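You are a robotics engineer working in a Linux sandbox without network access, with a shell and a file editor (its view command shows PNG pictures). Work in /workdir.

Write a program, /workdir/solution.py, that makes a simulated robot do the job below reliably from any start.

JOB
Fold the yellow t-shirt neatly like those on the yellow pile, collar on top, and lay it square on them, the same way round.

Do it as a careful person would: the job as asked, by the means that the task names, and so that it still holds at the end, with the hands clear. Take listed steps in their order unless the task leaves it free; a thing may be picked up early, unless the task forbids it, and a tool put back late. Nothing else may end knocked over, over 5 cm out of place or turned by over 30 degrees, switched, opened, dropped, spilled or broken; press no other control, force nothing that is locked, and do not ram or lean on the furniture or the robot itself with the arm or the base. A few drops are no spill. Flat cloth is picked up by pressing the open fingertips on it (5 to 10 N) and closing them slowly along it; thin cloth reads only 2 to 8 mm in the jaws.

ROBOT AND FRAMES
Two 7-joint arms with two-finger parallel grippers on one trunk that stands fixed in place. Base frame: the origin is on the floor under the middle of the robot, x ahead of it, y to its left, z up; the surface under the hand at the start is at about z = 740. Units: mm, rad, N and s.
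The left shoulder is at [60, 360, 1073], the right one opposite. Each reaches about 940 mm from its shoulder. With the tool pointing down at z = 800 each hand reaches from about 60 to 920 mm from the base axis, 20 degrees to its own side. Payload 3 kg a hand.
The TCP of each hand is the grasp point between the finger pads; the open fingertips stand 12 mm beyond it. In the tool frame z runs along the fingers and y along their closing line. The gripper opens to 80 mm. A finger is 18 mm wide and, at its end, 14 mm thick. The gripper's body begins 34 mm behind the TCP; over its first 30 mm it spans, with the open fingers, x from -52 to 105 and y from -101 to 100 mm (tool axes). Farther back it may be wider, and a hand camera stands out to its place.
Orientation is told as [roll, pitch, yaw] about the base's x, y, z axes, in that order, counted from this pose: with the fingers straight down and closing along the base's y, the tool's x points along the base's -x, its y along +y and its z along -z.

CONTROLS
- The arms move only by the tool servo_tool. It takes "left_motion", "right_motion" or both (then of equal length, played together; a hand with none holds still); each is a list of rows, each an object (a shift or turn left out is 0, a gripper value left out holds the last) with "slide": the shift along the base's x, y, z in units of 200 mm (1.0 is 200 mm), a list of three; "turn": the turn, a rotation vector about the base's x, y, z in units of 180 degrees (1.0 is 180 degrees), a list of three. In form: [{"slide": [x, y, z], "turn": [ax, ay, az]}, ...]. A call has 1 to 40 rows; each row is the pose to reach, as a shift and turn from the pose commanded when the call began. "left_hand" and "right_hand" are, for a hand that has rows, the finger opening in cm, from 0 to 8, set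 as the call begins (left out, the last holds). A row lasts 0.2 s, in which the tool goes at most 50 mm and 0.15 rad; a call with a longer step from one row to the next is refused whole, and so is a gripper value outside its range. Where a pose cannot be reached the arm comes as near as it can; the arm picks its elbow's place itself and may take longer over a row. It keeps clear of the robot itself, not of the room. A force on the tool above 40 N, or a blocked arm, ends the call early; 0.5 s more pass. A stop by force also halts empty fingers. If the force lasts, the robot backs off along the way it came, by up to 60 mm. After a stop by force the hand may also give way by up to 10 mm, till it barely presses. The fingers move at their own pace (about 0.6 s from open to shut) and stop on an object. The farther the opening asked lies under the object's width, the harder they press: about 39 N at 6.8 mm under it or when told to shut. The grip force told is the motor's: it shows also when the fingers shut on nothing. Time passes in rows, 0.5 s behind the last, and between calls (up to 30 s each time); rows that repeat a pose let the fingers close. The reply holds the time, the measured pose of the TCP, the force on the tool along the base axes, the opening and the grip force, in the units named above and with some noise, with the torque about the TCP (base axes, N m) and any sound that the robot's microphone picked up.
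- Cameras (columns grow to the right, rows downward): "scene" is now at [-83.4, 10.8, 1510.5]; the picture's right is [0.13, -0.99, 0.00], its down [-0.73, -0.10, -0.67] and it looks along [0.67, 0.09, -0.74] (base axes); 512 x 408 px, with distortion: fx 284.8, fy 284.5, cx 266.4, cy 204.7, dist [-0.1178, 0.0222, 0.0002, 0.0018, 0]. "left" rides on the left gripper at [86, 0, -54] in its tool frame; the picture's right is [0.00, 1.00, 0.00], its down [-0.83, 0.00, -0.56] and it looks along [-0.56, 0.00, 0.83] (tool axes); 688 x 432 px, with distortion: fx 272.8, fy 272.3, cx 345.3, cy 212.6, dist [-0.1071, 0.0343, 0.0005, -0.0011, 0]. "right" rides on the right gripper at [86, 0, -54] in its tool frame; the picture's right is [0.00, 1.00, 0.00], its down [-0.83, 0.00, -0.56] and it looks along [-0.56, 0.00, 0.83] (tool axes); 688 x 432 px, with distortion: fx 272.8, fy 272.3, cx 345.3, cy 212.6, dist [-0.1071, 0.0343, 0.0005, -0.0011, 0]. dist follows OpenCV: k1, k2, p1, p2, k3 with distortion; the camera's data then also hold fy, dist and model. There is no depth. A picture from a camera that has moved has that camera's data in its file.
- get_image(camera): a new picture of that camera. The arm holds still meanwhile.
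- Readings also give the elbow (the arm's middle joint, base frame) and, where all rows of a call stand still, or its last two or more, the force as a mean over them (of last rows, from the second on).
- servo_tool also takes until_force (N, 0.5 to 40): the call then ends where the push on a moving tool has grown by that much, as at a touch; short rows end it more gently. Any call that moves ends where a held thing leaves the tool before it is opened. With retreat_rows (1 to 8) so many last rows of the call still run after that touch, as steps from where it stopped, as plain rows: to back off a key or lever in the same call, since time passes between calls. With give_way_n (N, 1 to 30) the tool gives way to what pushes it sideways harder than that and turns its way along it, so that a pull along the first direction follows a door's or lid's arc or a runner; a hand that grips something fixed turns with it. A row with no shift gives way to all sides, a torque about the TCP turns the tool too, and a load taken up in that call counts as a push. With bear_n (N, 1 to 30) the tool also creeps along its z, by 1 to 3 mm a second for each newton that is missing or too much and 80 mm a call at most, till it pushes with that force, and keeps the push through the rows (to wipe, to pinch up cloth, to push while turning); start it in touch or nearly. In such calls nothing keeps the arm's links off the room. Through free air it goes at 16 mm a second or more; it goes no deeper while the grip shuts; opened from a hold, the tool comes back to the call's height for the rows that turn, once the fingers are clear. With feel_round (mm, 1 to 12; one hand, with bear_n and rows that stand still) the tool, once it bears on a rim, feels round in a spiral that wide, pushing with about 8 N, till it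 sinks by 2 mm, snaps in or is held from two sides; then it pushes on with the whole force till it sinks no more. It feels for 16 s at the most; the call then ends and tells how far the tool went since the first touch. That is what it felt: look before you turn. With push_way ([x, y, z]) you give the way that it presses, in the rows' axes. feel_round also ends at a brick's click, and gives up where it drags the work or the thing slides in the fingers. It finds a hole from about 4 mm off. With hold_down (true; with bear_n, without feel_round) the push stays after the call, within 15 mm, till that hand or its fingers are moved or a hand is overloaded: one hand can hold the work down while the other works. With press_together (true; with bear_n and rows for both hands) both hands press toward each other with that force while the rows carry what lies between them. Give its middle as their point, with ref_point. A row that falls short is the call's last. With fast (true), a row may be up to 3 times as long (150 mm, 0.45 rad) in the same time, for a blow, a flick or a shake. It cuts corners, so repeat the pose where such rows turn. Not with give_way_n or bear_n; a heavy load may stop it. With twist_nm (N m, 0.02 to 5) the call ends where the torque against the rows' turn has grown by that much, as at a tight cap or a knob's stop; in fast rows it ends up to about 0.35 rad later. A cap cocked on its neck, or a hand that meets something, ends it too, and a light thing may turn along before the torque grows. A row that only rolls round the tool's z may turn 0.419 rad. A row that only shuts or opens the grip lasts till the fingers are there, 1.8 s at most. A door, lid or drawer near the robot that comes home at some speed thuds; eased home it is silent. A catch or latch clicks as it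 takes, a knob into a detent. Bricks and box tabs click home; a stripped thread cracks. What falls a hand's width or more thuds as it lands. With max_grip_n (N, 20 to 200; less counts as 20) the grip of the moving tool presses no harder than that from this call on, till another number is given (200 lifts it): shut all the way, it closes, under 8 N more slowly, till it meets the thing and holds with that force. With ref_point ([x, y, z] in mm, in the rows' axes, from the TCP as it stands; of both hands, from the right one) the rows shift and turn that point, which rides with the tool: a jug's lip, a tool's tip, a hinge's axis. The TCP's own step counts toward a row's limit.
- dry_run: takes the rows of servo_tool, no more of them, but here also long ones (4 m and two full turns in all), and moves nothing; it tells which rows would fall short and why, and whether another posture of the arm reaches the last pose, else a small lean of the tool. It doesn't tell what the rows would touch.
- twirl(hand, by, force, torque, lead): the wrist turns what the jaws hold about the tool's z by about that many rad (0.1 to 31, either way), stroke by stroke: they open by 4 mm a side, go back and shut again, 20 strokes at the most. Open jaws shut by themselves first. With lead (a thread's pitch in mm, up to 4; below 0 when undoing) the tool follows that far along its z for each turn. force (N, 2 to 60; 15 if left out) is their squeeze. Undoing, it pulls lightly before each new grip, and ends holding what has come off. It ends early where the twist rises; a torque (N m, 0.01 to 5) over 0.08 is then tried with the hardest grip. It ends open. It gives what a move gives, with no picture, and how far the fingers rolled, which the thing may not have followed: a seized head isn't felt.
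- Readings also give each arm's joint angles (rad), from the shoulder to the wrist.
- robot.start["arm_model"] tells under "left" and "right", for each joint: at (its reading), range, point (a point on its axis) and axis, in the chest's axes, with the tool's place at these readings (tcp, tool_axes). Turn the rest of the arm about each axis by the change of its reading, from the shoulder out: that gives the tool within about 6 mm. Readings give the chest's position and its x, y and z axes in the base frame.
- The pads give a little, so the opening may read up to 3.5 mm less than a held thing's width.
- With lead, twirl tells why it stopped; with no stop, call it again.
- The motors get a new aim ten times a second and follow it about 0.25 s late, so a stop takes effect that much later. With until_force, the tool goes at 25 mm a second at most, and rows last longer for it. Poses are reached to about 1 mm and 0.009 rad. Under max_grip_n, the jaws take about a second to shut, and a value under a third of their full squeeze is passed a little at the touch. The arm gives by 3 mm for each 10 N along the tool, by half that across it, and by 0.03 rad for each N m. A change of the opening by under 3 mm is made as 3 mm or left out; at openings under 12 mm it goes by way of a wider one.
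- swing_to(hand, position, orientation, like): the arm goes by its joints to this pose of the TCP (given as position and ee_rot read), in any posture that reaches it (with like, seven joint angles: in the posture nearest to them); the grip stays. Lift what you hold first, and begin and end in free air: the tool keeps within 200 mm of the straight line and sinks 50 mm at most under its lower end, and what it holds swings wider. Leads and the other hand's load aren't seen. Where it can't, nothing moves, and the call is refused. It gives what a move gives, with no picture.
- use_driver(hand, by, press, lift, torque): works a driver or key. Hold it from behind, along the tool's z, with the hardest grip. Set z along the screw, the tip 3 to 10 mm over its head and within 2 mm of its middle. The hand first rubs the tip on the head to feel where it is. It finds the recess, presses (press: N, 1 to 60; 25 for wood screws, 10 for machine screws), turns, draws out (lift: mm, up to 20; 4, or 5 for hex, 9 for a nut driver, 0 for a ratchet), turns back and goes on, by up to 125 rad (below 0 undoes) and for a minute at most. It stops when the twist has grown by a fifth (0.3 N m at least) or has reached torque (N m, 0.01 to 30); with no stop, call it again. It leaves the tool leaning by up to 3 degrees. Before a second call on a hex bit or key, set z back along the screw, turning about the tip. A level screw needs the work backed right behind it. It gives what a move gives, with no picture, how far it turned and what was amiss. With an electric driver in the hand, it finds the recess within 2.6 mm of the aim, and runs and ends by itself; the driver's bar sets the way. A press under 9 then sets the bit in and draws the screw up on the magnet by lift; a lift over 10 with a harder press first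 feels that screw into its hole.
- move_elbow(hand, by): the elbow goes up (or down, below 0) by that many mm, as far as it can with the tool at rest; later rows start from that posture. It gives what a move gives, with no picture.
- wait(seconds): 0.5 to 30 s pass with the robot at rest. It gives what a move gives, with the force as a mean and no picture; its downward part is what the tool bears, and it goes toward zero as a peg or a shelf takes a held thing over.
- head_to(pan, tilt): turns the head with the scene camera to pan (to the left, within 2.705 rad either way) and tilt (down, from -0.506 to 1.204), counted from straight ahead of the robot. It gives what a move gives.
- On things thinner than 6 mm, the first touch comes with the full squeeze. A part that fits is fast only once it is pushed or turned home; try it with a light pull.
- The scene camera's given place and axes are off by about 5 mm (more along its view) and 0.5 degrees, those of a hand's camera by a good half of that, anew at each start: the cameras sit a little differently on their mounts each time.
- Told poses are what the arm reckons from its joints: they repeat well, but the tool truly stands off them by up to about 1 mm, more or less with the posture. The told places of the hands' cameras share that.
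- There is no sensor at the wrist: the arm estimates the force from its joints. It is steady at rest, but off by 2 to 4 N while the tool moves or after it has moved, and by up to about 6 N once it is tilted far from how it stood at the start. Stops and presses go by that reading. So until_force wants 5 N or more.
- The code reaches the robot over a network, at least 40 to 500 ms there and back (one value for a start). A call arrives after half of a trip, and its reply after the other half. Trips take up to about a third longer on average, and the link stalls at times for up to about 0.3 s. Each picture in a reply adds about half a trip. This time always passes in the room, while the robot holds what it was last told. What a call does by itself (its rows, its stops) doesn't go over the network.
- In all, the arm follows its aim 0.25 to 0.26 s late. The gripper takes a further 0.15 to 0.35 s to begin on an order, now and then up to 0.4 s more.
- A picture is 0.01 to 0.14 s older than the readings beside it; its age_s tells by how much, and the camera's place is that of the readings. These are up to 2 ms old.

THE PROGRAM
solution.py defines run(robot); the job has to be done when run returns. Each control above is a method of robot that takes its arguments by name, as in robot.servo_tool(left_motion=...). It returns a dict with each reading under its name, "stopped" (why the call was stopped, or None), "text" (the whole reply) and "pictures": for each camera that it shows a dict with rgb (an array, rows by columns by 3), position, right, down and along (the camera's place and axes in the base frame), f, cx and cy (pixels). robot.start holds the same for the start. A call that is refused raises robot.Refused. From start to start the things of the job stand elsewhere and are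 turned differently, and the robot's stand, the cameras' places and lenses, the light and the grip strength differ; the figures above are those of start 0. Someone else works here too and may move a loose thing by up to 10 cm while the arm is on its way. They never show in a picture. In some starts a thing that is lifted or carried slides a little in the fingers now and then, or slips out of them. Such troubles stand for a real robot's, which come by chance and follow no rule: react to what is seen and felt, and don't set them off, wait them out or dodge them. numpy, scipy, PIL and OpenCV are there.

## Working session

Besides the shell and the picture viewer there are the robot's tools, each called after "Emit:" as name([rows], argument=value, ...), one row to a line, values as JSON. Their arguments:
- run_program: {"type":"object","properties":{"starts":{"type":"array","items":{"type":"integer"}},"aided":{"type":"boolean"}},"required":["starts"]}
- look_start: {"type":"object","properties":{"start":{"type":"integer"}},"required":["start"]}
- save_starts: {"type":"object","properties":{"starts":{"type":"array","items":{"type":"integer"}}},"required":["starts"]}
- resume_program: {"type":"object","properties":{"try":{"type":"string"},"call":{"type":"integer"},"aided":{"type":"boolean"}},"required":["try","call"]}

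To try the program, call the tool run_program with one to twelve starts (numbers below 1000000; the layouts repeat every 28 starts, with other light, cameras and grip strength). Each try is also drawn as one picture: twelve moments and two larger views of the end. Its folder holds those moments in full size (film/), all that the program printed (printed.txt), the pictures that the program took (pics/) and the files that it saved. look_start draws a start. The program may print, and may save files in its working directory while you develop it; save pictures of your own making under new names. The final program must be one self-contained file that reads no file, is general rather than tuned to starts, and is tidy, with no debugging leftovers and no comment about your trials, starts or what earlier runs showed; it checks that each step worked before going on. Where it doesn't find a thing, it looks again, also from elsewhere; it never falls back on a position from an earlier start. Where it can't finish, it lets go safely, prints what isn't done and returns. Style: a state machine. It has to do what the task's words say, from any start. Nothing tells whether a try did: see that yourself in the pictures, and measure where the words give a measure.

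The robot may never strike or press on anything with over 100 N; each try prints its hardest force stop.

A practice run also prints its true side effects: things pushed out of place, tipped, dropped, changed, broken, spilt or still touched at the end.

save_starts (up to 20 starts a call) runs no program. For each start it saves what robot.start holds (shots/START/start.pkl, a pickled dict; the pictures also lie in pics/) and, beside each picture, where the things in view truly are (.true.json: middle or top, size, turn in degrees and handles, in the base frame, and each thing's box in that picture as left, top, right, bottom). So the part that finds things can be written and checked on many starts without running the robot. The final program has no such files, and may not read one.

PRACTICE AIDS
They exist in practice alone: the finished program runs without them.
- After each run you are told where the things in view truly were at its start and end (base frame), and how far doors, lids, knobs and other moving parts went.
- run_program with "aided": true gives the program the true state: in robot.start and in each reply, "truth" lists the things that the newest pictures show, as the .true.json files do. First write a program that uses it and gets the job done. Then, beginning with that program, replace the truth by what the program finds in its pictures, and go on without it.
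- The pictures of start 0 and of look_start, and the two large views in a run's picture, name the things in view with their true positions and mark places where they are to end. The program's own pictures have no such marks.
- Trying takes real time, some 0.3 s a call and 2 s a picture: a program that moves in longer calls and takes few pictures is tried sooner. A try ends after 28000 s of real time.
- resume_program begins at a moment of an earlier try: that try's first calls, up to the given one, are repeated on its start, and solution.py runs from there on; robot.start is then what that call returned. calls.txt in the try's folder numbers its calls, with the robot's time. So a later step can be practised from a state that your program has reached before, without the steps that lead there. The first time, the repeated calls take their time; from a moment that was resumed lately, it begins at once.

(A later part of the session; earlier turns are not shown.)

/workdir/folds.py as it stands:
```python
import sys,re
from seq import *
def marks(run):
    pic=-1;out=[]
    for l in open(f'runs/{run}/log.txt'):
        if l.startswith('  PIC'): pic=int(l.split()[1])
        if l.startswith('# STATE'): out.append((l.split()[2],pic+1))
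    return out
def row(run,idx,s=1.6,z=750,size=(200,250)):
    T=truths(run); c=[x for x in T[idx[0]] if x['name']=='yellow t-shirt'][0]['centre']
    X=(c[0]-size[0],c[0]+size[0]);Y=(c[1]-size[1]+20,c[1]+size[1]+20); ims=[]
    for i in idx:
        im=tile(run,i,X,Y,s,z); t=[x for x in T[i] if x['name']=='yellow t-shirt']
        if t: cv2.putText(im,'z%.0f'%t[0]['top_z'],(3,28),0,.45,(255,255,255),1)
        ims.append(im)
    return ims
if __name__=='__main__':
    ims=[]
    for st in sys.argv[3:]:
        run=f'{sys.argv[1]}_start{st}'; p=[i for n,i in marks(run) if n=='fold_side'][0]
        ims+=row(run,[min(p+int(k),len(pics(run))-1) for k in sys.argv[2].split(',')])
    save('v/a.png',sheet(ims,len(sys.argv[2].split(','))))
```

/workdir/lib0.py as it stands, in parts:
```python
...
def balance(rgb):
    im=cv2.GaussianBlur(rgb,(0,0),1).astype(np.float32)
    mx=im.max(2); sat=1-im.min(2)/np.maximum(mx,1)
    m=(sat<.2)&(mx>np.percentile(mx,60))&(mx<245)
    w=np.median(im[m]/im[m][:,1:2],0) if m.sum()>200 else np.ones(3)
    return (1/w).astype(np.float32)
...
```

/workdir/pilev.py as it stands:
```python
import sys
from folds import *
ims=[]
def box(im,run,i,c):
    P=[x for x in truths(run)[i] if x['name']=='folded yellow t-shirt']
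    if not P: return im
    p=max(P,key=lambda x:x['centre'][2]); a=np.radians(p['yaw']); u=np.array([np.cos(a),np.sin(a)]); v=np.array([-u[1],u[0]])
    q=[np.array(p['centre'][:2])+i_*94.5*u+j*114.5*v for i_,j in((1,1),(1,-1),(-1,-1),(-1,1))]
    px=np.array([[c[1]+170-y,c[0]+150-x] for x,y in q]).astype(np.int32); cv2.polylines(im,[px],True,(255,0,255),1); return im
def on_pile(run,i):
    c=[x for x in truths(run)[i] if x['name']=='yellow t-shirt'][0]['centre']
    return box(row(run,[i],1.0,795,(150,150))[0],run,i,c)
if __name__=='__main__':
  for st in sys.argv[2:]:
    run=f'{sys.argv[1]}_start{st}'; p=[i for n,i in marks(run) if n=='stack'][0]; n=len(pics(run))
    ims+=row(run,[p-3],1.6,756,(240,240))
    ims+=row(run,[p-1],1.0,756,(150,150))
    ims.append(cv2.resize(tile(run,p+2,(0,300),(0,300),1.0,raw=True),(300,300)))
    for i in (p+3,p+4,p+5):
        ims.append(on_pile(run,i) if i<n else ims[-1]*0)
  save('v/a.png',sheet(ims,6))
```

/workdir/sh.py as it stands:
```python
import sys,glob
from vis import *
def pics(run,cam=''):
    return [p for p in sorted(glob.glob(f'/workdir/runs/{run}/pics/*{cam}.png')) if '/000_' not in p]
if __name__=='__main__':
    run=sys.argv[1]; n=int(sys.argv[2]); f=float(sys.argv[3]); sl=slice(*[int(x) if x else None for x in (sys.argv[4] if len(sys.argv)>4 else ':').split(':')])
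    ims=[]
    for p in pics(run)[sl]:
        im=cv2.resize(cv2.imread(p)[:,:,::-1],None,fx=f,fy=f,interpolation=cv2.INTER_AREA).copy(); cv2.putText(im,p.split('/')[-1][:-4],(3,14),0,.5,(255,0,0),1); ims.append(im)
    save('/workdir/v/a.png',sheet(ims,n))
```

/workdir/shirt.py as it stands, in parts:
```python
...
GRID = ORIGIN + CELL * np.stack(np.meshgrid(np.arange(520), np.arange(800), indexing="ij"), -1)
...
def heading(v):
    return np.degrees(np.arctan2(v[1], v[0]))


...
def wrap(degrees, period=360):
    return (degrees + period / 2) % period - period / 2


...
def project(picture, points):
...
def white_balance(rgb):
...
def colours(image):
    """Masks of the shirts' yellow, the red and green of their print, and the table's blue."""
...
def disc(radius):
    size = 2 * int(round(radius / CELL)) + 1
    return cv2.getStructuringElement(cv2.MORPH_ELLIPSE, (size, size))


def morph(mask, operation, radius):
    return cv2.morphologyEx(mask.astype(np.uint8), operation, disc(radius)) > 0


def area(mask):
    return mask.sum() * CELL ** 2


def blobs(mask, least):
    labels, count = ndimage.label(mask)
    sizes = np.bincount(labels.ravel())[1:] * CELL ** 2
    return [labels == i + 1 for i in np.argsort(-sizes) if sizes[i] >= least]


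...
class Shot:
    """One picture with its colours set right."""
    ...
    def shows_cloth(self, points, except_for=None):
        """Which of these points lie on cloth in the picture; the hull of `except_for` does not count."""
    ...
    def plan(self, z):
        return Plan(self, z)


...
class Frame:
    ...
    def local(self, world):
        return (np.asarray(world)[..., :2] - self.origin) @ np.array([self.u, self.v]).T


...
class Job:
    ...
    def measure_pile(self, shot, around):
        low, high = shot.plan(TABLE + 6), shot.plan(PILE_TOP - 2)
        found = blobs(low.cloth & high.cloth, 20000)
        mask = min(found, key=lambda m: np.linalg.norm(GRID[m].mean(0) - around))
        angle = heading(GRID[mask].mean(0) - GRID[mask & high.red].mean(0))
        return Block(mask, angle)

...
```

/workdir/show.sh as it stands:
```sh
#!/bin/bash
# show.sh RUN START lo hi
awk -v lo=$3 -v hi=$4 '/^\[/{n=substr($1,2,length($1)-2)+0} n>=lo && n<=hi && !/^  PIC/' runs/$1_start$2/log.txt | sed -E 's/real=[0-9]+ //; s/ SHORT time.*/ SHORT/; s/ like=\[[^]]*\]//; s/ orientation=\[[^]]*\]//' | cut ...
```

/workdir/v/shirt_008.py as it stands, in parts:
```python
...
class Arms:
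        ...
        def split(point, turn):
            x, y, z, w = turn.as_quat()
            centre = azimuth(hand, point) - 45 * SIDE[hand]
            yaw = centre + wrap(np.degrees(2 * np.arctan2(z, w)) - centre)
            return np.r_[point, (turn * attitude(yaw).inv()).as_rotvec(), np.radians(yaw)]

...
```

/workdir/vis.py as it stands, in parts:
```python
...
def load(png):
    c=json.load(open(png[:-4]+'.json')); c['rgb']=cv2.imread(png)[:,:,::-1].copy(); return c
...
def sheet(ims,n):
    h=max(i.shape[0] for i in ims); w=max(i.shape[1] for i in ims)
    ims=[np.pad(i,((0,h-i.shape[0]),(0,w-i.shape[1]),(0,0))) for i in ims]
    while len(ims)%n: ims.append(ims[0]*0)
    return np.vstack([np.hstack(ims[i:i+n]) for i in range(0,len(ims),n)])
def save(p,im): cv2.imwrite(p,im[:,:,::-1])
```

View /workdir/v/a.png

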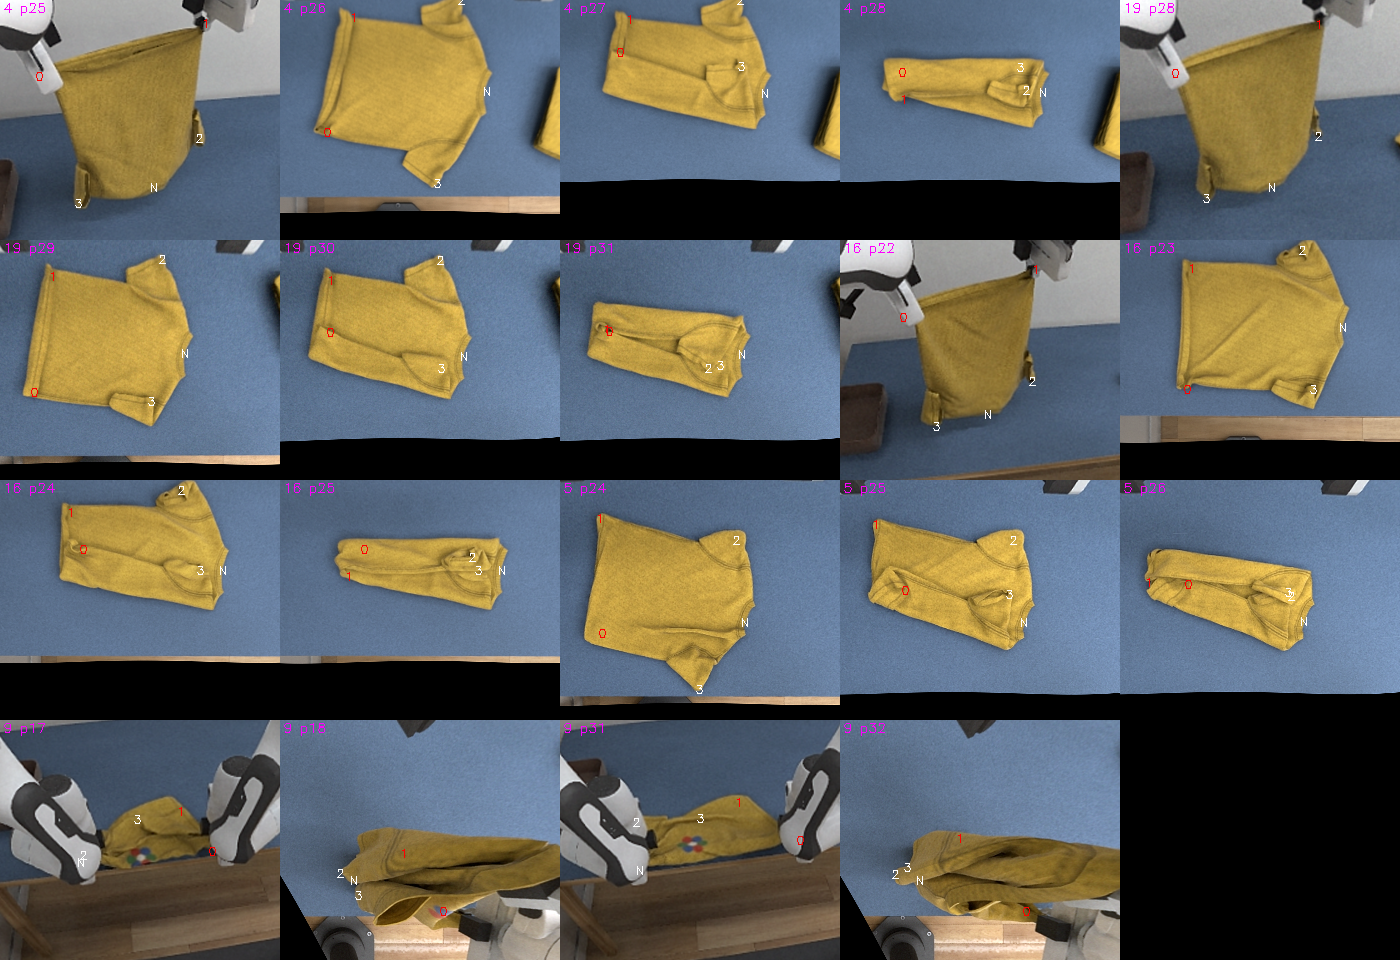

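```bash
cd /workdir && for r in 012_start17 013_start8 015_start1 015_start4 015_start9 014_start3; do grep '^\[' runs/$r/log.txt | tail -1 | cut -c1-40; done; grep -l 'result' runs/014_*/log.txt; cat > res.py <<'E'
import sys
from pilev import *
ims=[]
for a in sys.argv[1:]:
    r,st=a.split(':'); run=f'{r}_start{st}'; pic=-1; idx=[]
    for l in open(f'runs/{run}/log.txt'):
        if l.startswith('  PIC'): pic=int(l.split()[1])
        if l.startswith('# result'): idx.append(pic)
    if idx: ims.append(on_pile(run,idx[-1]))
save('v/a.png',sheet(ims,5))
E
python res.py 014:2 014:3 014:4 014:5 014:7 014:12 014:13 014:18 014:22 015:5 015:13 015:1 015:2; python - <<'E'
import json,glob,pickle
for s in (0,16,3,22):
    f=sorted(glob.glob(f'shots/{s}/**/*.true.json',recursive=True))
    for x in json.load(open(f[0])) if f else []: print(s,{k:x[k] for k in x if k in('name','centre','top','size','yaw')})
E
```

```text
[153] t=396.9 real=3417 get_image camera
[172] t=435.2 real=3713 get_image camera
[117] t=190.6 real=2185  left_hand=6.0 L
[170] t=359.9 real=2916 get_image camera
runs/014_start12/log.txt
runs/014_start18/log.txt
runs/014_start2/log.txt
runs/014_start22/log.txt
runs/014_start4/log.txt
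runs/014_start5/log.txt
0 {}
0 {}
16 {}
16 {}
3 {}
3 {}
22 {}
22 {}grep: runs/012_start17/log.txt: No such file or directory
grep: runs/013_start8/log.txt: No such file or directory
```

View /workdir/v/a.png

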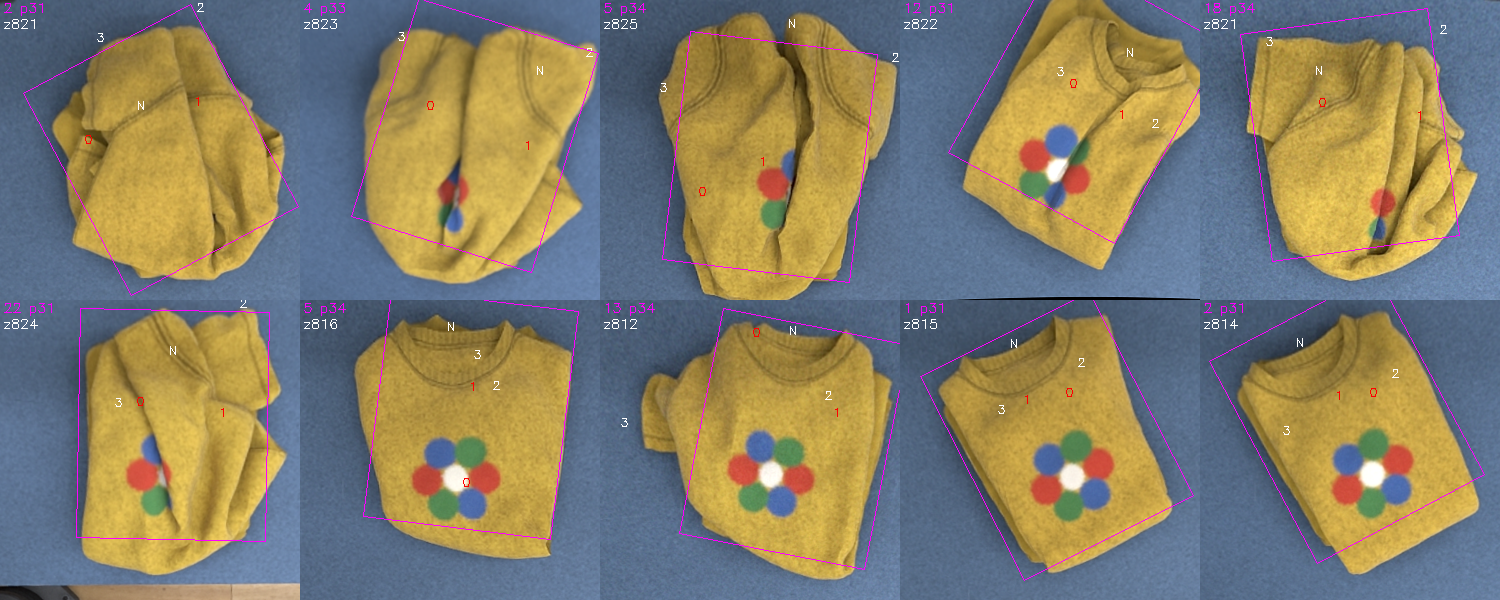

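```bash
cd /workdir && python - <<'E'
from seq import *
ims=[]
for run,i in (('015_start9',18),('015_start9',32),('015_start1',15),('015_start2',15)):
    cam=load(pics(run)[i]); g=balance(cam['rgb']); k=1.0/max(np.percentile(cam['rgb'],90)/200,.5)
    ims.append(np.clip(cam['rgb']*g*k,0,255).astype(np.uint8))
save('v/a.png',sheet(ims,2))
E
./show.sh 015 9 52 62 300; grep -h '^\[' runs/014_start{2,3,4,5,7,12}/log.txt | grep -E '^\[(50|100|150)\]' | cut -c1-30
```

```text
[52] t=79.4  left_hand=0.0 L(631,-162,1071) g5.2 F(4,-1,3) R(590,-189,1450) g2.6 F(1,1,0) E (233,233,1319) (107,-359,1396) Q 0.59,0.46,0.09,1.70,1.91,0.63,-2.22 0.09,-0.11,-0.04,1.46,0.82,1.48,-1.20
# regrasp 4 left length 381
# STATE find_corner
[53] t=82.8   L(694,124,1080) g4.9 F(2,-0,-2) R(694,-215,1080) g2.6 F(1,-0,-1) E (198,305,1364) (184,-336,1374) Q 0.41,0.22,-0.06,1.87,0.02,0.70,-1.05 0.12,0.14,0.11,1.98,-0.02,0.68,-1.15
[54] t=86.0   L(424,123,795) g4.9 F(2,1,-0) R(424,-216,795) g2.6 F(1,-1,2) E (202,268,1352) (205,-314,1362) Q 0.58,0.29,0.00,2.65,0.01,0.10,-0.92 0.29,0.23,0.04,2.78,-0.23,0.03,-0.93
[55] t=87.3 head_to pan=-0.15 tilt=0.8 L(424,123,795) g4.9 F(2,0,0) R(424,-216,796) g2.6 F(1,-0,2) E (202,268,1352) (205,-314,1362) Q 0.58,0.29,-0.00,2.65,0.01,0.10,-0.92 0.29,0.23,0.04,2.78,-0.23,0.04,-0.93
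[56] t=87.3 get_image camera=scene L(424,123,795) g4.9 F(2,0,0) R(424,-216,796) g2.6 F(1,-0,2) E (202,268,1352) (205,-314,1362) Q 0.58,0.29,-0.00,2.65,0.01,0.10,-0.92 0.29,0.23,0.04,2.78,-0.23,0.04,-0.93
# hem hand right apex at -0.23
[57] t=90.0  left_hand=6.0 L(424,124,905) g60.3 F(3,-1,-0) R(424,-216,795) g2.6 F(1,0,2) E (112,326,1394) (205,-314,1362) Q 0.57,-0.07,0.01,2.68,0.00,0.42,-0.91 0.29,0.23,0.04,2.78,-0.23,0.04,-0.93
[58] t=92.0  left_hand=8.0 L(554,9,1072) g80.0 F(1,0,-1) R(424,-216,796) g2.6 F(-1,-1,2) E (194,264,1355) (205,-314,1362) Q 0.60,0.27,0.04,1.67,-0.08,1.35,-0.38 0.29,0.23,0.04,2.78,-0.23,0.04,-0.94
[59] t=92.0 get_image camera=left L(554,9,1072) g80.0 F(1,0,-1) R(424,-216,796) g2.6 F(-1,-1,2) E (194,264,1355) (205,-314,1362) Q 0.60,0.27,0.04,1.67,-0.08,1.35,-0.38 0.29,0.23,0.04,2.78,-0.23,0.04,-0.94
# corner [ 482. -384.] spot [ 479. -361.]
# pinch left [ 479. -361.] cost 0 yaw -71 pitch -18 end -71
[60] t=93.6  left_hand=3.6 L(522,-146,1004) g36.5 F(1,1,0) R(424,-216,796) g2.6 F(-1,0,1) E (213,205,1316) (205,-314,1362) Q 0.76,0.47,0.09,1.58,-0.04,1.08,-0.27 0.29,0.23,0.04,2.78,-0.23,0.04,-0.93 SHORT
# SETBACK a hand fell short of its goal
# STATE recover
[61] t=94.4   L(522,-147,1015) g36.5 F(2,1,-1) R(424,-216,807) g2.6 F(-1,1,-1) E (212,207,1318) (192,-319,1369) Q 0.76,0.47,0.09,1.57,-0.04,1.10,-0.28 0.25,0.18,0.08,2.79,-0.20,0.07,-0.95
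[62] t=98.5  left_hand=6.0 L(522,-150,1026) g60.6 F(1,-2,-1) R(423,-218,914) g2.6 F(1,-0,2) E (198,223,1335) (121,-508,1358) Q 0.73,0.38,0.10,1.71,-0.01,0.90,-0.30 -1.69,0.54,1.88,2.79,-1.02,0.55,-0.41 STOP stopped in row 8 (left hand): the force on the tool passed its limit at 40 N (the readings ar
# SETBACK a move was stopped: stopped in row 8 (left hand): the force on the tool passed its limit at 40 N (the readings are from after the stop); the commanded pose is now the measured one
# STATE recover
# swing refused

[50] t=87.5 real=913 get_image
[100] t=217.2 real=1707  left_
[50] t=85.5 real=962 get_image
[100] t=165.9 real=1710  until
[150] t=298.9 real=2702  bear_
[50] t=89.2 real=926 get_image
[100] t=232.8 real=1840 get_im
[150] t=363.3 real=2716  right
[50] t=91.3 real=1020 get_imag
[100] t=226.2 real=1860  bear_
[50] t=86.9 real=941 get_image
[100] t=219.8 real=1645  right
[150] t=338.6 real=2426  left_
[50] t=82.2 real=823  left_han
[100] t=211.7 real=1709 get_im
```

View /workdir/v/a.png

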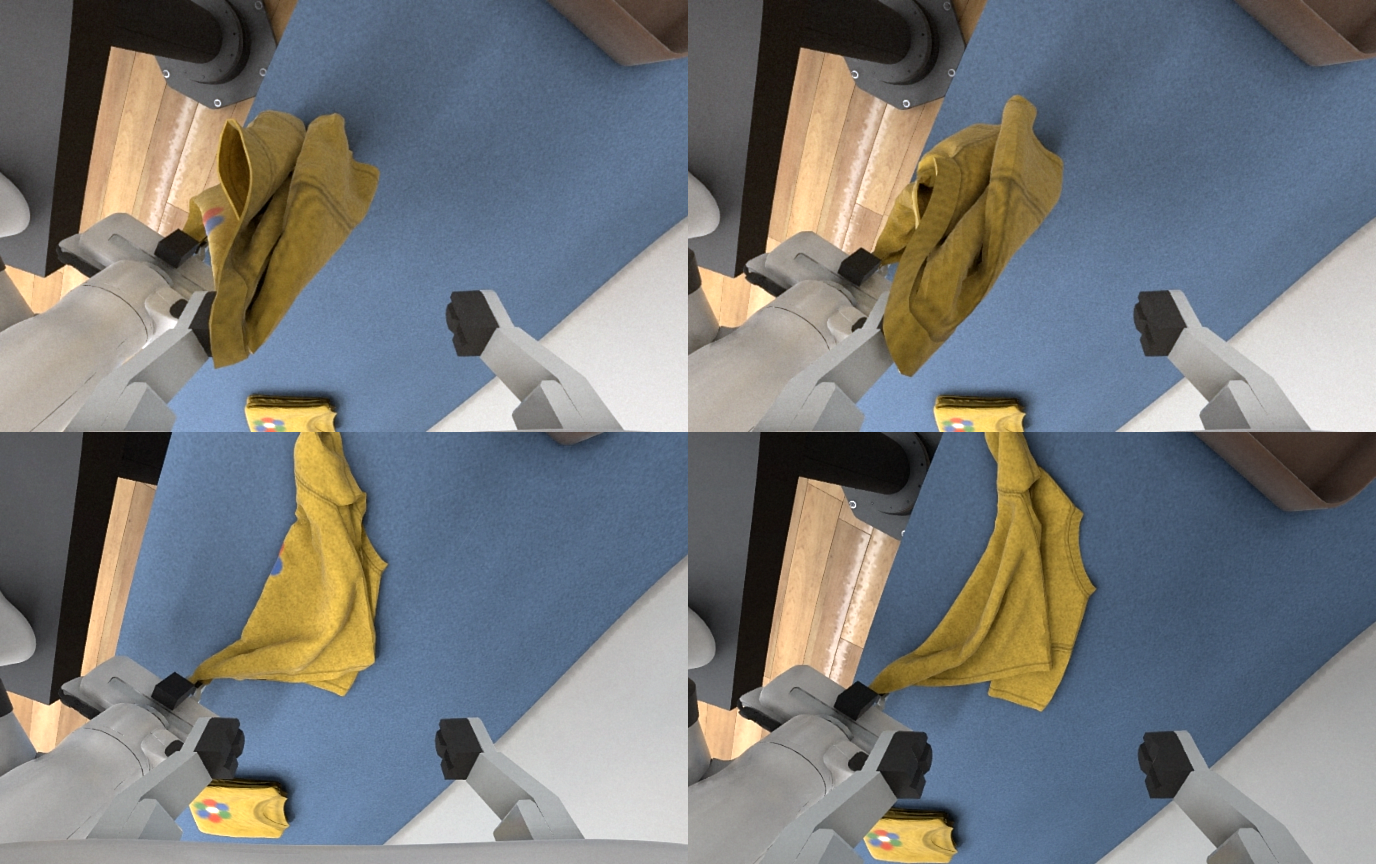

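```bash
cd /workdir && grep -h 'pair cost' runs/01[45]_*/log.txt | sort -k4 -n | awk '{printf "%s/%s ",$4,$6}'; echo; cat sh.py | head -20; cat > chk.py <<'E'
import sys,re,pickle
import numpy as np,cv2
import shirt as S
from vis import load,save,sheet
from sh import pics
def shot(run,i):
    st=run.split('start')[1]; f=pics(run)[i]; cam=load(f); name=f.split('_')[-1][:-4]
    g=S.white_balance(pickle.load(open(f'shots/{st}/start.pkl','rb'))['pictures'][name]['rgb'])
    return S.Shot(cam,g,name!='scene')
def emblem(plan,mask):
    y=S.colours(plan.image)[0]
    m=S.morph(S.morph(plan.cloth&~y&mask,cv2.MORPH_OPEN,4),cv2.MORPH_CLOSE,6)
    b=max(S.blobs(m,100),key=lambda b:(b&plan.red).sum())
    p=S.GRID[b]; r=S.GRID[b&plan.red]
    return b,p.mean(0),np.sqrt(np.linalg.eigvalsh(np.cov(p.T))),S.heading(np.linalg.eigh(np.cov(r.T))[1][:,1])
def creases(plan,region):
    L=np.log(plan.image[...,0]+1e-3)
    fine=cv2.GaussianBlur(L,(0,0),1.2)
    valley=cv2.morphologyEx(fine,cv2.MORPH_BLACKHAT,S.disc(12))
    return valley*region
if __name__=='__main__':
  ims=[]
  for a in sys.argv[1:]:
    r,st=a.split(':'); run=f'{r}_start{st}'; pic=-1; idx=[]
    for l in open(f'runs/{run}/log.txt'):
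        if l.startswith('  PIC'): pic=int(l.split()[1])
        if l.startswith('# result'): idx.append(pic)
        if l.startswith('# pile'): pp=pic; around=np.array([float(x) for x in re.search(r'\((-?\d+),(-?\d+)',l).groups()])
    s=shot(run,pp); pile=S.Job.measure_pile(None,s,around); plan=s.plan(S.PILE_TOP)
    b0,c0,s0,a0=emblem(plan,pile.mask)
    s=shot(run,idx[-1]); plan=s.plan(S.PILE_TOP+26)
    near=S.morph(pile.mask,cv2.MORPH_DILATE,30)
    b,c,s1,a1=emblem(plan,near)
    loc=pile.local(S.GRID); cl=pile.local(c)
    region=(abs(loc[...,0]-cl[0])<58)&(loc[...,1]>cl[1]-45)&(loc[...,1]<cl[1]+85)&~S.morph(b,cv2.MORPH_DILATE,14)
    v=creases(plan,region)
    low=s.plan(S.PILE_TOP+12); mask=min(S.blobs(low.cloth,20000),key=lambda m:np.linalg.norm(S.GRID[m].mean(0)-pile.middle)); q=pile.local(S.GRID[mask])
    print(a,'pile print',pile.local(c0).round(),s0.round(1),'%.0f'%S.wrap(a0-pile.angle-90,180),'| laid',cl.round(),(s1/s0).round(2),'%.0f'%S.wrap(a1-a0,180),'crease',[int(S.area(v>t)) for t in(.08,.12,.2)],'sil',np.sort(q,0)[[8,-8]].T.round().tolist())
E
python chk.py 014:2 014:4 014:5 014:12 014:18 014:22 015:5 015:13 015:1 015:2 015:4 015:16 015:18
```

```text
6/149 6/192 6/197 6/212 6/215 6/217 6/226 6/232 6/255 6/277 6/288 10/209 10/257 10/268 13/182 13/215 13/231 13/264 13/273 13/274 13/277 13/284 15/92 16/91 19/223 24/83 26/125 26/196 26/210 26/253 28/260 29/195 29/263 31/282 35/262 35/263 35/267 36/70 38/267 39/281 48/97 49/231 54/59 60/215 66/50 78/57 79/43 84/70 85/56 91/57 100/41 413/276 416/269 429/248 435/233 435/244 435/367 438/262 441/274 441/283 648/270 
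import sys,glob
from vis import *
def pics(run,cam=''):
    return [p for p in sorted(glob.glob(f'/workdir/runs/{run}/pics/*{cam}.png')) if '/000_' not in p]
if __name__=='__main__':
    run=sys.argv[1]; n=int(sys.argv[2]); f=float(sys.argv[3]); sl=slice(*[int(x) if x else None for x in (sys.argv[4] if len(sys.argv)>4 else ':').split(':')])
    ims=[]
    for p in pics(run)[sl]:
        im=cv2.resize(cv2.imread(p)[:,:,::-1],None,fx=f,fy=f,interpolation=cv2.INTER_AREA).copy(); cv2.putText(im,p.split('/')[-1][:-4],(3,14),0,.5,(255,0,0),1); ims.append(im)
    save('/workdir/v/a.png',sheet(ims,n))Traceback (most recent call last):
  File "/workdir/chk.py", line 33, in <module>
    b,c,s1,a1=emblem(plan,near)
              ~~~~~~^^^^^^^^^^^
  File "/workdir/chk.py", line 13, in emblem
    b=max(S.blobs(m,100),key=lambda b:(b&plan.red).sum())
ValueError: max() iterable argument is empty
```

```bash
cd /workdir && cat > pad.py <<'E'
from chk import *
import glob
from scipy.spatial.transform import Rotation
n=0
for d in sorted(glob.glob('runs/01[45]_start*')):
    run=d[5:]; prev=None
    for l in open(d+'/log.txt'):
        if l.startswith('  PIC'):
            w=l.split(None,3); i=int(w[1]); cam=w[2]
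            if cam=='scene': continue
            gap=float(re.search(' '+cam[0].upper()+r'\([^)]*\) g([\d.]+)',prev)[1])
            if gap<78: continue
            s=shot(run,i); p=s.picture
            # tool axes from the camera's
            Rc=np.array([p['right'],p['down'],p['along']]).T; Rt=np.array([[0,1,0],[-.83,0,-.56],[-.56,0,.83]]).T
            R=Rc@np.linalg.inv(Rt); tcp=np.array(p['position'])-R@[86,0,-54]
            pts=np.array([[9,sg*y,z] for sg in(-1,1) for y in (41,43,45) for z in(-4,0,4,8)])@R.T+tcp
            k=s.shows_cloth(pts).sum(); n+=1
            if k: print(run,i,cam,k,np.column_stack(S.project(p,pts))[[0,11,12,23]].round().tolist())
        if l.startswith('['): prev=l
print(n)
E
python pad.py
```

```text
014_start14 0 right 1 [[218.0, 324.0], [219.0, 294.0], [472.0, 324.0], [471.0, 294.0]]
014_start3 0 right 4 [[218.0, 324.0], [219.0, 294.0], [472.0, 324.0], [471.0, 294.0]]
015_start22 9 left 1 [[218.0, 324.0], [219.0, 294.0], [472.0, 324.0], [471.0, 294.0]]
015_start22 18 right 1 [[218.0, 324.0], [219.0, 294.0], [472.0, 324.0], [471.0, 294.0]]
015_start9 15 left 12 [[218.0, 324.0], [219.0, 294.0], [472.0, 324.0], [471.0, 294.0]]
015_start9 18 left 11 [[218.0, 324.0], [219.0, 294.0], [472.0, 324.0], [471.0, 294.0]]
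015_start9 26 left 12 [[218.0, 324.0], [219.0, 294.0], [473.0, 324.0], [471.0, 294.0]]
015_start9 32 left 12 [[218.0, 324.0], [219.0, 294.0], [472.0, 324.0], [471.0, 294.0]]
484
```

```bash
cd /workdir && ./show.sh 015 9 30 51 150; ./show.sh 015 9 63 104 150; python - <<'E'
from seq import *
ims=[]
run='015_start9'
for i in (8,9,10,11,12,14,15,16,19,20,22,23,25,26,28,29):
    cam=load(pics(run)[i]); g=balance(cam['rgb']); k=1.0/max(np.percentile(cam['rgb'],90)/200,.5)
    im=cv2.resize(np.clip(cam['rgb']*g*k,0,255).astype(np.uint8),(450,320)); cv2.putText(im,pics(run)[i].split('/')[-1]+' %d'%i,(3,14),0,.5,(255,0,0),1); ims.append(im)
save('v/a.png',sheet(ims,4))
E
```

```text
[30] t=50.8  left_hand=8.0 L(527,44,1100) g79.8 F(3,-1,2) R(590,-190,1450) g3.2 F(2,2,-0) E (97,337,1397) (108,-358,1396) Q 0.25,-0.13,0.16,2.41,1.83,
[31] t=50.8 get_image camera=left L(527,44,1100) g79.8 F(3,-1,2) R(590,-190,1450) g3.2 F(2,2,-0) E (97,337,1397) (108,-358,1396) Q 0.25,-0.13,0.16,2.4
[32] t=50.8 get_image camera=scene L(527,44,1100) g79.8 F(3,-1,2) R(590,-190,1450) g3.2 F(2,2,-0) E (97,337,1397) (108,-358,1396) Q 0.25,-0.13,0.16,2.
[33] t=53.2   L(642,-177,1051) g79.8 F(3,0,1) R(590,-190,1451) g3.2 F(1,4,1) E (260,234,1298) (106,-358,1396) Q 0.47,0.56,0.27,1.61,1.85,0.57,-2.25 0.
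[34] t=56.2  left_hand=0.0 L(643,-178,1050) g4.1 F(3,-1,2) R(590,-190,1450) g3.2 F(2,3,-0) E (261,234,1298) (106,-358,1396) Q 0.47,0.56,0.27,1.61,1.86
# regrasp 2 left length 401
[35] t=58.4   L(590,90,1300) g4.1 F(2,-0,1) R(590,-231,1300) g3.2 F(1,1,0) E (92,348,1398) (75,-361,1399) Q 0.27,-0.15,0.04,1.86,0.76,1.07,-1.25 0.04,
[36] t=60.3  right_hand=8.0 L(590,90,1300) g4.1 F(2,-0,0) R(590,-230,1300) g79.5 F(1,1,0) E (92,348,1398) (75,-361,1399) Q 0.27,-0.15,0.04,1.86,0.76,1
# STATE shake_out
[37] t=62.1  right_hand=8.0 L(560,-20,1450) g4.1 F(2,-1,0) R(500,-300,1170) g79.5 F(2,1,0) E (126,323,1391) (16,-380,1396) Q 0.35,-0.02,0.15,1.41,0.66
[38] t=62.1 get_image camera=scene L(560,-20,1450) g4.1 F(2,-1,0) R(500,-300,1170) g79.5 F(2,1,0) E (126,323,1391) (16,-380,1396) Q 0.35,-0.02,0.15,1.
[39] t=63.3  right_hand=8.0 L(560,-20,1450) g4.1 F(2,-2,0) R(498,-254,1120) g79.5 F(5,0,0) E (125,323,1391) (32,-377,1398) Q 0.35,-0.02,0.15,1.41,0.66
[40] t=63.3 get_image camera=right L(560,-20,1450) g4.1 F(2,-2,0) R(498,-254,1120) g79.5 F(5,0,0) E (125,323,1391) (32,-377,1398) Q 0.35,-0.02,0.15,1.
[41] t=63.3 get_image camera=scene L(560,-20,1450) g4.1 F(2,-2,0) R(498,-254,1120) g79.5 F(5,0,0) E (125,323,1391) (32,-377,1398) Q 0.35,-0.02,0.15,1.
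[42] t=65.2   L(560,-20,1450) g4.1 F(2,0,0) R(552,-103,1071) g79.5 F(3,0,-1) E (125,323,1391) (122,-344,1393) Q 0.35,-0.02,0.15,1.41,0.66,1.16,-0.90 0
[43] t=67.2  right_hand=0.0 L(560,-20,1450) g4.1 F(2,0,0) R(552,-103,1070) g2.6 F(3,1,-1) E (126,323,1391) (121,-344,1393) Q 0.35,-0.02,0.15,1.41,0.66
# regrasp 3 right length 388
[44] t=69.2   L(560,86,1300) g4.1 F(2,-2,1) R(560,-226,1300) g2.6 F(2,2,1) E (66,354,1399) (46,-364,1399) Q 0.28,-0.23,0.05,1.95,0.75,1.06,-1.23 0.06,
[45] t=71.5  left_hand=8.0 L(560,86,1300) g79.5 F(2,-2,1) R(560,-226,1300) g2.6 F(2,2,1) E (66,354,1399) (46,-364,1399) Q 0.28,-0.23,0.05,1.95,0.75,1.
# STATE shake_out
[46] t=73.3  left_hand=8.0 L(530,90,1170) g79.5 F(3,-1,2) R(590,-189,1450) g2.6 F(2,2,-1) E (57,370,1399) (107,-359,1396) Q 0.41,-0.27,-0.09,2.40,1.63
[47] t=73.3 get_image camera=scene L(530,90,1170) g79.5 F(3,-1,2) R(590,-189,1450) g2.6 F(2,2,-1) E (57,370,1399) (107,-359,1396) Q 0.41,-0.27,-0.09,2
[48] t=74.5  left_hand=8.0 L(527,44,1155) g79.5 F(4,0,2) R(590,-189,1450) g2.6 F(1,2,-1) E (74,356,1399) (107,-359,1396) Q 0.45,-0.21,-0.03,2.37,1.73,
[49] t=74.5 get_image camera=left L(527,44,1155) g79.5 F(4,0,2) R(590,-189,1450) g2.6 F(1,2,-1) E (74,356,1399) (107,-359,1396) Q 0.45,-0.21,-0.03,2.3
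[50] t=74.5 get_image camera=scene L(527,44,1155) g79.5 F(4,0,2) R(590,-189,1450) g2.6 F(1,2,-1) E (74,356,1399) (107,-359,1396) Q 0.45,-0.21,-0.03,2.
[51] t=76.8   L(631,-162,1071) g79.5 F(3,-1,1) R(589,-189,1450) g2.6 F(1,1,-0) E (234,233,1319) (107,-359,1396) Q 0.59,0.46,0.09,1.70,1.91,0.63,-2.21 

[63] t=99.4   L(524,-147,1036) g60.6 F(2,-0,-0) R(423,-217,925) g2.6 F(1,-0,1) E (197,225,1337) (115,-519,1353) Q 0.73,0.37,0.10,1.69,-0.02,0.93,-0.30
# swing refused
[64] t=100.8 move_elbow hand=right by=37.13522106208884 L(524,-147,1037) g60.6 F(3,0,-0) R(423,-216,925) g2.6 F(-0,1,1) E (197,225,1337) (89,-441,1388
[65] t=102.4  left_hand=6.0 L(524,-146,1038) g60.6 F(6,2,3) R(422,-219,998) g2.6 F(-2,-4,-2) E (188,233,1345) (35,-501,1367) Q 0.73,0.33,0.10,1.78,-0.
[66] t=104.3 swing_to hand=left position=[580, 270, 1130] L(579,270,1130) g60.6 F(2,-1,0) R(423,-218,1000) g2.6 F(0,-0,1) E (109,351,1396) (36,-501,13
# STATE shake_out
[67] t=105.6 head_to pan=-0.1 tilt=0.5 L(580,270,1130) g60.6 F(1,1,-1) R(423,-218,1000) g2.6 F(0,-0,1) E (110,351,1396) (36,-501,1367) Q 0.14,-0.10,0.
[68] t=111.5 swing_to hand=right position=[422.8, -218.4, 999.8] L(580,270,1130) g60.6 F(2,-0,0) R(422,-218,999) g2.6 F(2,-1,0) E (110,351,1396) (-12,
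[69] t=115.0  left_hand=8.0 L(530,90,1170) g80.0 F(3,-1,2) R(590,-190,1451) g2.6 F(0,-0,0) E (59,376,1399) (109,-374,1396) Q 0.49,-0.28,-0.17,2.40,1.6
[70] t=115.0 get_image camera=scene L(530,90,1170) g80.0 F(3,-1,2) R(590,-190,1451) g2.6 F(0,-0,0) E (59,376,1399) (109,-374,1396) Q 0.49,-0.28,-0.17,
[71] t=116.9  left_hand=8.0 L(527,44,1094) g80.0 F(3,-2,2) R(590,-190,1450) g2.6 F(-1,1,-1) E (103,346,1396) (108,-374,1396) Q 0.54,-0.12,-0.12,2.41,1
[72] t=116.9 get_image camera=left L(527,44,1094) g80.0 F(3,-2,2) R(590,-190,1450) g2.6 F(-1,1,-1) E (103,346,1396) (108,-374,1396) Q 0.54,-0.12,-0.12
[73] t=116.9 get_image camera=scene L(527,44,1094) g80.0 F(3,-2,2) R(590,-190,1450) g2.6 F(-1,1,-1) E (103,346,1396) (108,-374,1396) Q 0.54,-0.12,-0.1
[74] t=119.4   L(643,-208,1047) g80.0 F(4,-0,2) R(590,-190,1450) g2.6 F(1,2,-2) E (248,198,1285) (108,-374,1396) Q 0.70,0.61,0.02,1.52,1.93,0.61,-2.19
[75] t=123.4  left_hand=0.0 L(642,-208,1046) g4.6 F(3,-1,3) R(590,-190,1450) g2.6 F(1,2,-2) E (249,197,1284) (108,-374,1396) Q 0.70,0.61,0.02,1.52,1.9
# regrasp 2 left length 405
[76] t=126.0   L(590,92,1300) g4.6 F(2,-1,-0) R(590,-232,1301) g2.6 F(1,2,0) E (97,358,1398) (76,-393,1397) Q 0.52,-0.15,-0.20,1.86,0.70,1.06,-1.23 0.
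[77] t=128.2  right_hand=8.0 L(591,92,1300) g4.6 F(2,-1,0) R(591,-233,1300) g80.0 F(2,3,0) E (96,358,1398) (76,-394,1397) Q 0.52,-0.15,-0.20,1.86,0.71
# STATE shake_out
[78] t=130.0  right_hand=8.0 L(560,-20,1450) g4.6 F(3,-1,-0) R(499,-299,1170) g80.0 F(2,1,0) E (125,325,1391) (-3,-469,1374) Q 0.59,-0.03,-0.09,1.42,0
[79] t=130.0 get_image camera=scene L(560,-20,1450) g4.6 F(3,-1,-0) R(499,-299,1170) g80.0 F(2,1,0) E (125,325,1391) (-3,-469,1374) Q 0.59,-0.03,-0.09
[80] t=131.9 swing_to hand=right position=[499.3, -299.0, 1170.5] L(560,-20,1450) g4.6 F(2,0,0) R(499,-299,1170) g80.0 F(1,3,0) E (125,325,1391) (13,-
[81] t=132.9  right_hand=8.0 L(560,-20,1450) g4.6 F(3,-1,1) R(498,-253,1125) g80.0 F(3,1,-1) E (125,325,1391) (28,-379,1397) Q 0.59,-0.03,-0.09,1.42,0
[82] t=132.9 get_image camera=right L(560,-20,1450) g4.6 F(3,-1,1) R(498,-253,1125) g80.0 F(3,1,-1) E (125,325,1391) (28,-379,1397) Q 0.59,-0.03,-0.09
[83] t=132.9 get_image camera=scene L(560,-20,1450) g4.6 F(3,-1,1) R(498,-253,1125) g80.0 F(3,1,-1) E (125,325,1391) (28,-379,1397) Q 0.59,-0.03,-0.09
[84] t=134.8   L(560,-20,1450) g4.6 F(3,-1,2) R(546,-98,1086) g80.0 F(2,1,1) E (125,325,1391) (108,-347,1396) Q 0.59,-0.03,-0.09,1.42,0.65,1.15,-0.90 
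[85] t=140.4  right_hand=0.0 L(560,-20,1450) g4.6 F(3,-0,2) R(546,-98,1086) g3.8 F(1,1,0) E (125,325,1391) (108,-347,1396) Q 0.59,-0.03,-0.09,1.42,0.6
# regrasp 3 right length 372
[86] t=142.4   L(560,78,1300) g4.6 F(4,-1,1) R(560,-219,1300) g3.8 F(1,1,0) E (75,371,1399) (45,-364,1399) Q 0.61,-0.23,-0.22,1.95,0.67,1.00,-1.18 0.0
[87] t=144.4  left_hand=8.0 L(560,78,1300) g80.0 F(3,-1,1) R(560,-219,1300) g3.8 F(1,0,0) E (75,371,1399) (45,-364,1399) Q 0.61,-0.23,-0.22,1.95,0.67,
# STATE shake_out
[88] t=145.9 swing_to hand=left position=[559.7, 78.3, 1299.8] L(560,78,1300) g80.0 F(2,0,0) R(560,-219,1300) g3.8 F(1,-0,-0) E (67,348,1399) (45,-364
[89] t=147.7  left_hand=8.0 L(530,90,1170) g80.0 F(3,-1,2) R(590,-190,1450) g3.8 F(0,1,-2) E (54,364,1400) (107,-359,1396) Q 0.33,-0.28,-0.02,2.41,1.6
[90] t=147.7 get_image camera=scene L(530,90,1170) g80.0 F(3,-1,2) R(590,-190,1450) g3.8 F(0,1,-2) E (54,364,1400) (107,-359,1396) Q 0.33,-0.28,-0.02,
[91] t=148.8  left_hand=8.0 L(527,44,1184) g80.0 F(4,1,2) R(590,-190,1450) g3.8 F(0,1,-2) E (61,356,1400) (107,-359,1396) Q 0.37,-0.25,0.04,2.35,1.69,
[92] t=148.8 get_image camera=left L(527,44,1184) g80.0 F(4,1,2) R(590,-190,1450) g3.8 F(0,1,-2) E (61,356,1400) (107,-359,1396) Q 0.37,-0.25,0.04,2.3
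[93] t=148.8 get_image camera=scene L(527,44,1184) g80.0 F(4,1,2) R(590,-190,1450) g3.8 F(0,1,-2) E (61,356,1400) (107,-359,1396) Q 0.37,-0.25,0.04,2.
[94] t=150.7   L(592,-112,1120) g80.0 F(3,-1,3) R(590,-189,1450) g3.8 F(3,0,-1) E (186,277,1363) (107,-359,1396) Q 0.49,0.23,0.17,1.92,1.88,0.65,-2.19
[95] t=152.5  left_hand=0.0 L(592,-112,1120) g2.0 F(4,-1,3) R(590,-190,1450) g3.8 F(3,-0,-2) E (186,277,1363) (107,-359,1396) Q 0.49,0.23,0.17,1.92,1.
# regrasp 4 left length 338
[96] t=154.5   L(590,65,1301) g2.0 F(2,-1,1) R(591,-205,1300) g3.8 F(3,3,3) E (99,344,1397) (78,-361,1399) Q 0.33,-0.13,0.03,1.84,0.73,1.04,-1.21 0.10
[97] t=156.7  right_hand=8.0 L(590,65,1300) g2.0 F(2,-1,0) R(591,-205,1300) g80.0 F(3,3,3) E (99,344,1397) (78,-361,1399) Q 0.33,-0.13,0.03,1.84,0.73,
# STATE shake_out
[98] t=158.4  right_hand=8.0 L(560,-21,1451) g2.0 F(3,-1,-0) R(499,-300,1170) g80.0 F(4,0,-2) E (126,323,1391) (12,-387,1395) Q 0.39,-0.02,0.11,1.41,0
[99] t=158.4 get_image camera=scene L(560,-21,1451) g2.0 F(3,-1,-0) R(499,-300,1170) g80.0 F(4,0,-2) E (126,323,1391) (12,-387,1395) Q 0.39,-0.02,0.11
[100] t=160.6  right_hand=8.0 L(560,-20,1450) g2.0 F(3,-1,1) R(498,-254,1060) g80.0 F(3,1,-1) E (126,323,1391) (70,-381,1399) Q 0.39,-0.02,0.11,1.41,0
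[101] t=160.6 get_image camera=right L(560,-20,1450) g2.0 F(3,-1,1) R(498,-254,1060) g80.0 F(3,1,-1) E (126,323,1391) (70,-381,1399) Q 0.39,-0.02,0.11
[102] t=160.6 get_image camera=scene L(560,-20,1450) g2.0 F(3,-1,1) R(498,-254,1060) g80.0 F(3,1,-1) E (126,323,1391) (70,-381,1399) Q 0.39,-0.02,0.11
[103] t=163.7   L(560,-20,1450) g2.0 F(3,-1,1) R(597,-14,996) g80.0 F(3,2,-0) E (125,323,1391) (211,-298,1356) Q 0.39,-0.02,0.11,1.41,0.65,1.16,-0.89 
[104] t=166.3  right_hand=0.0 L(560,-20,1450) g2.0 F(3,-1,1) R(597,-15,996) g1.7 F(3,2,-0) E (125,323,1391) (211,-298,1356) Q 0.39,-0.02,0.11,1.41,0.6
# regrasp 5 right length 453
# STATE find_corner
```

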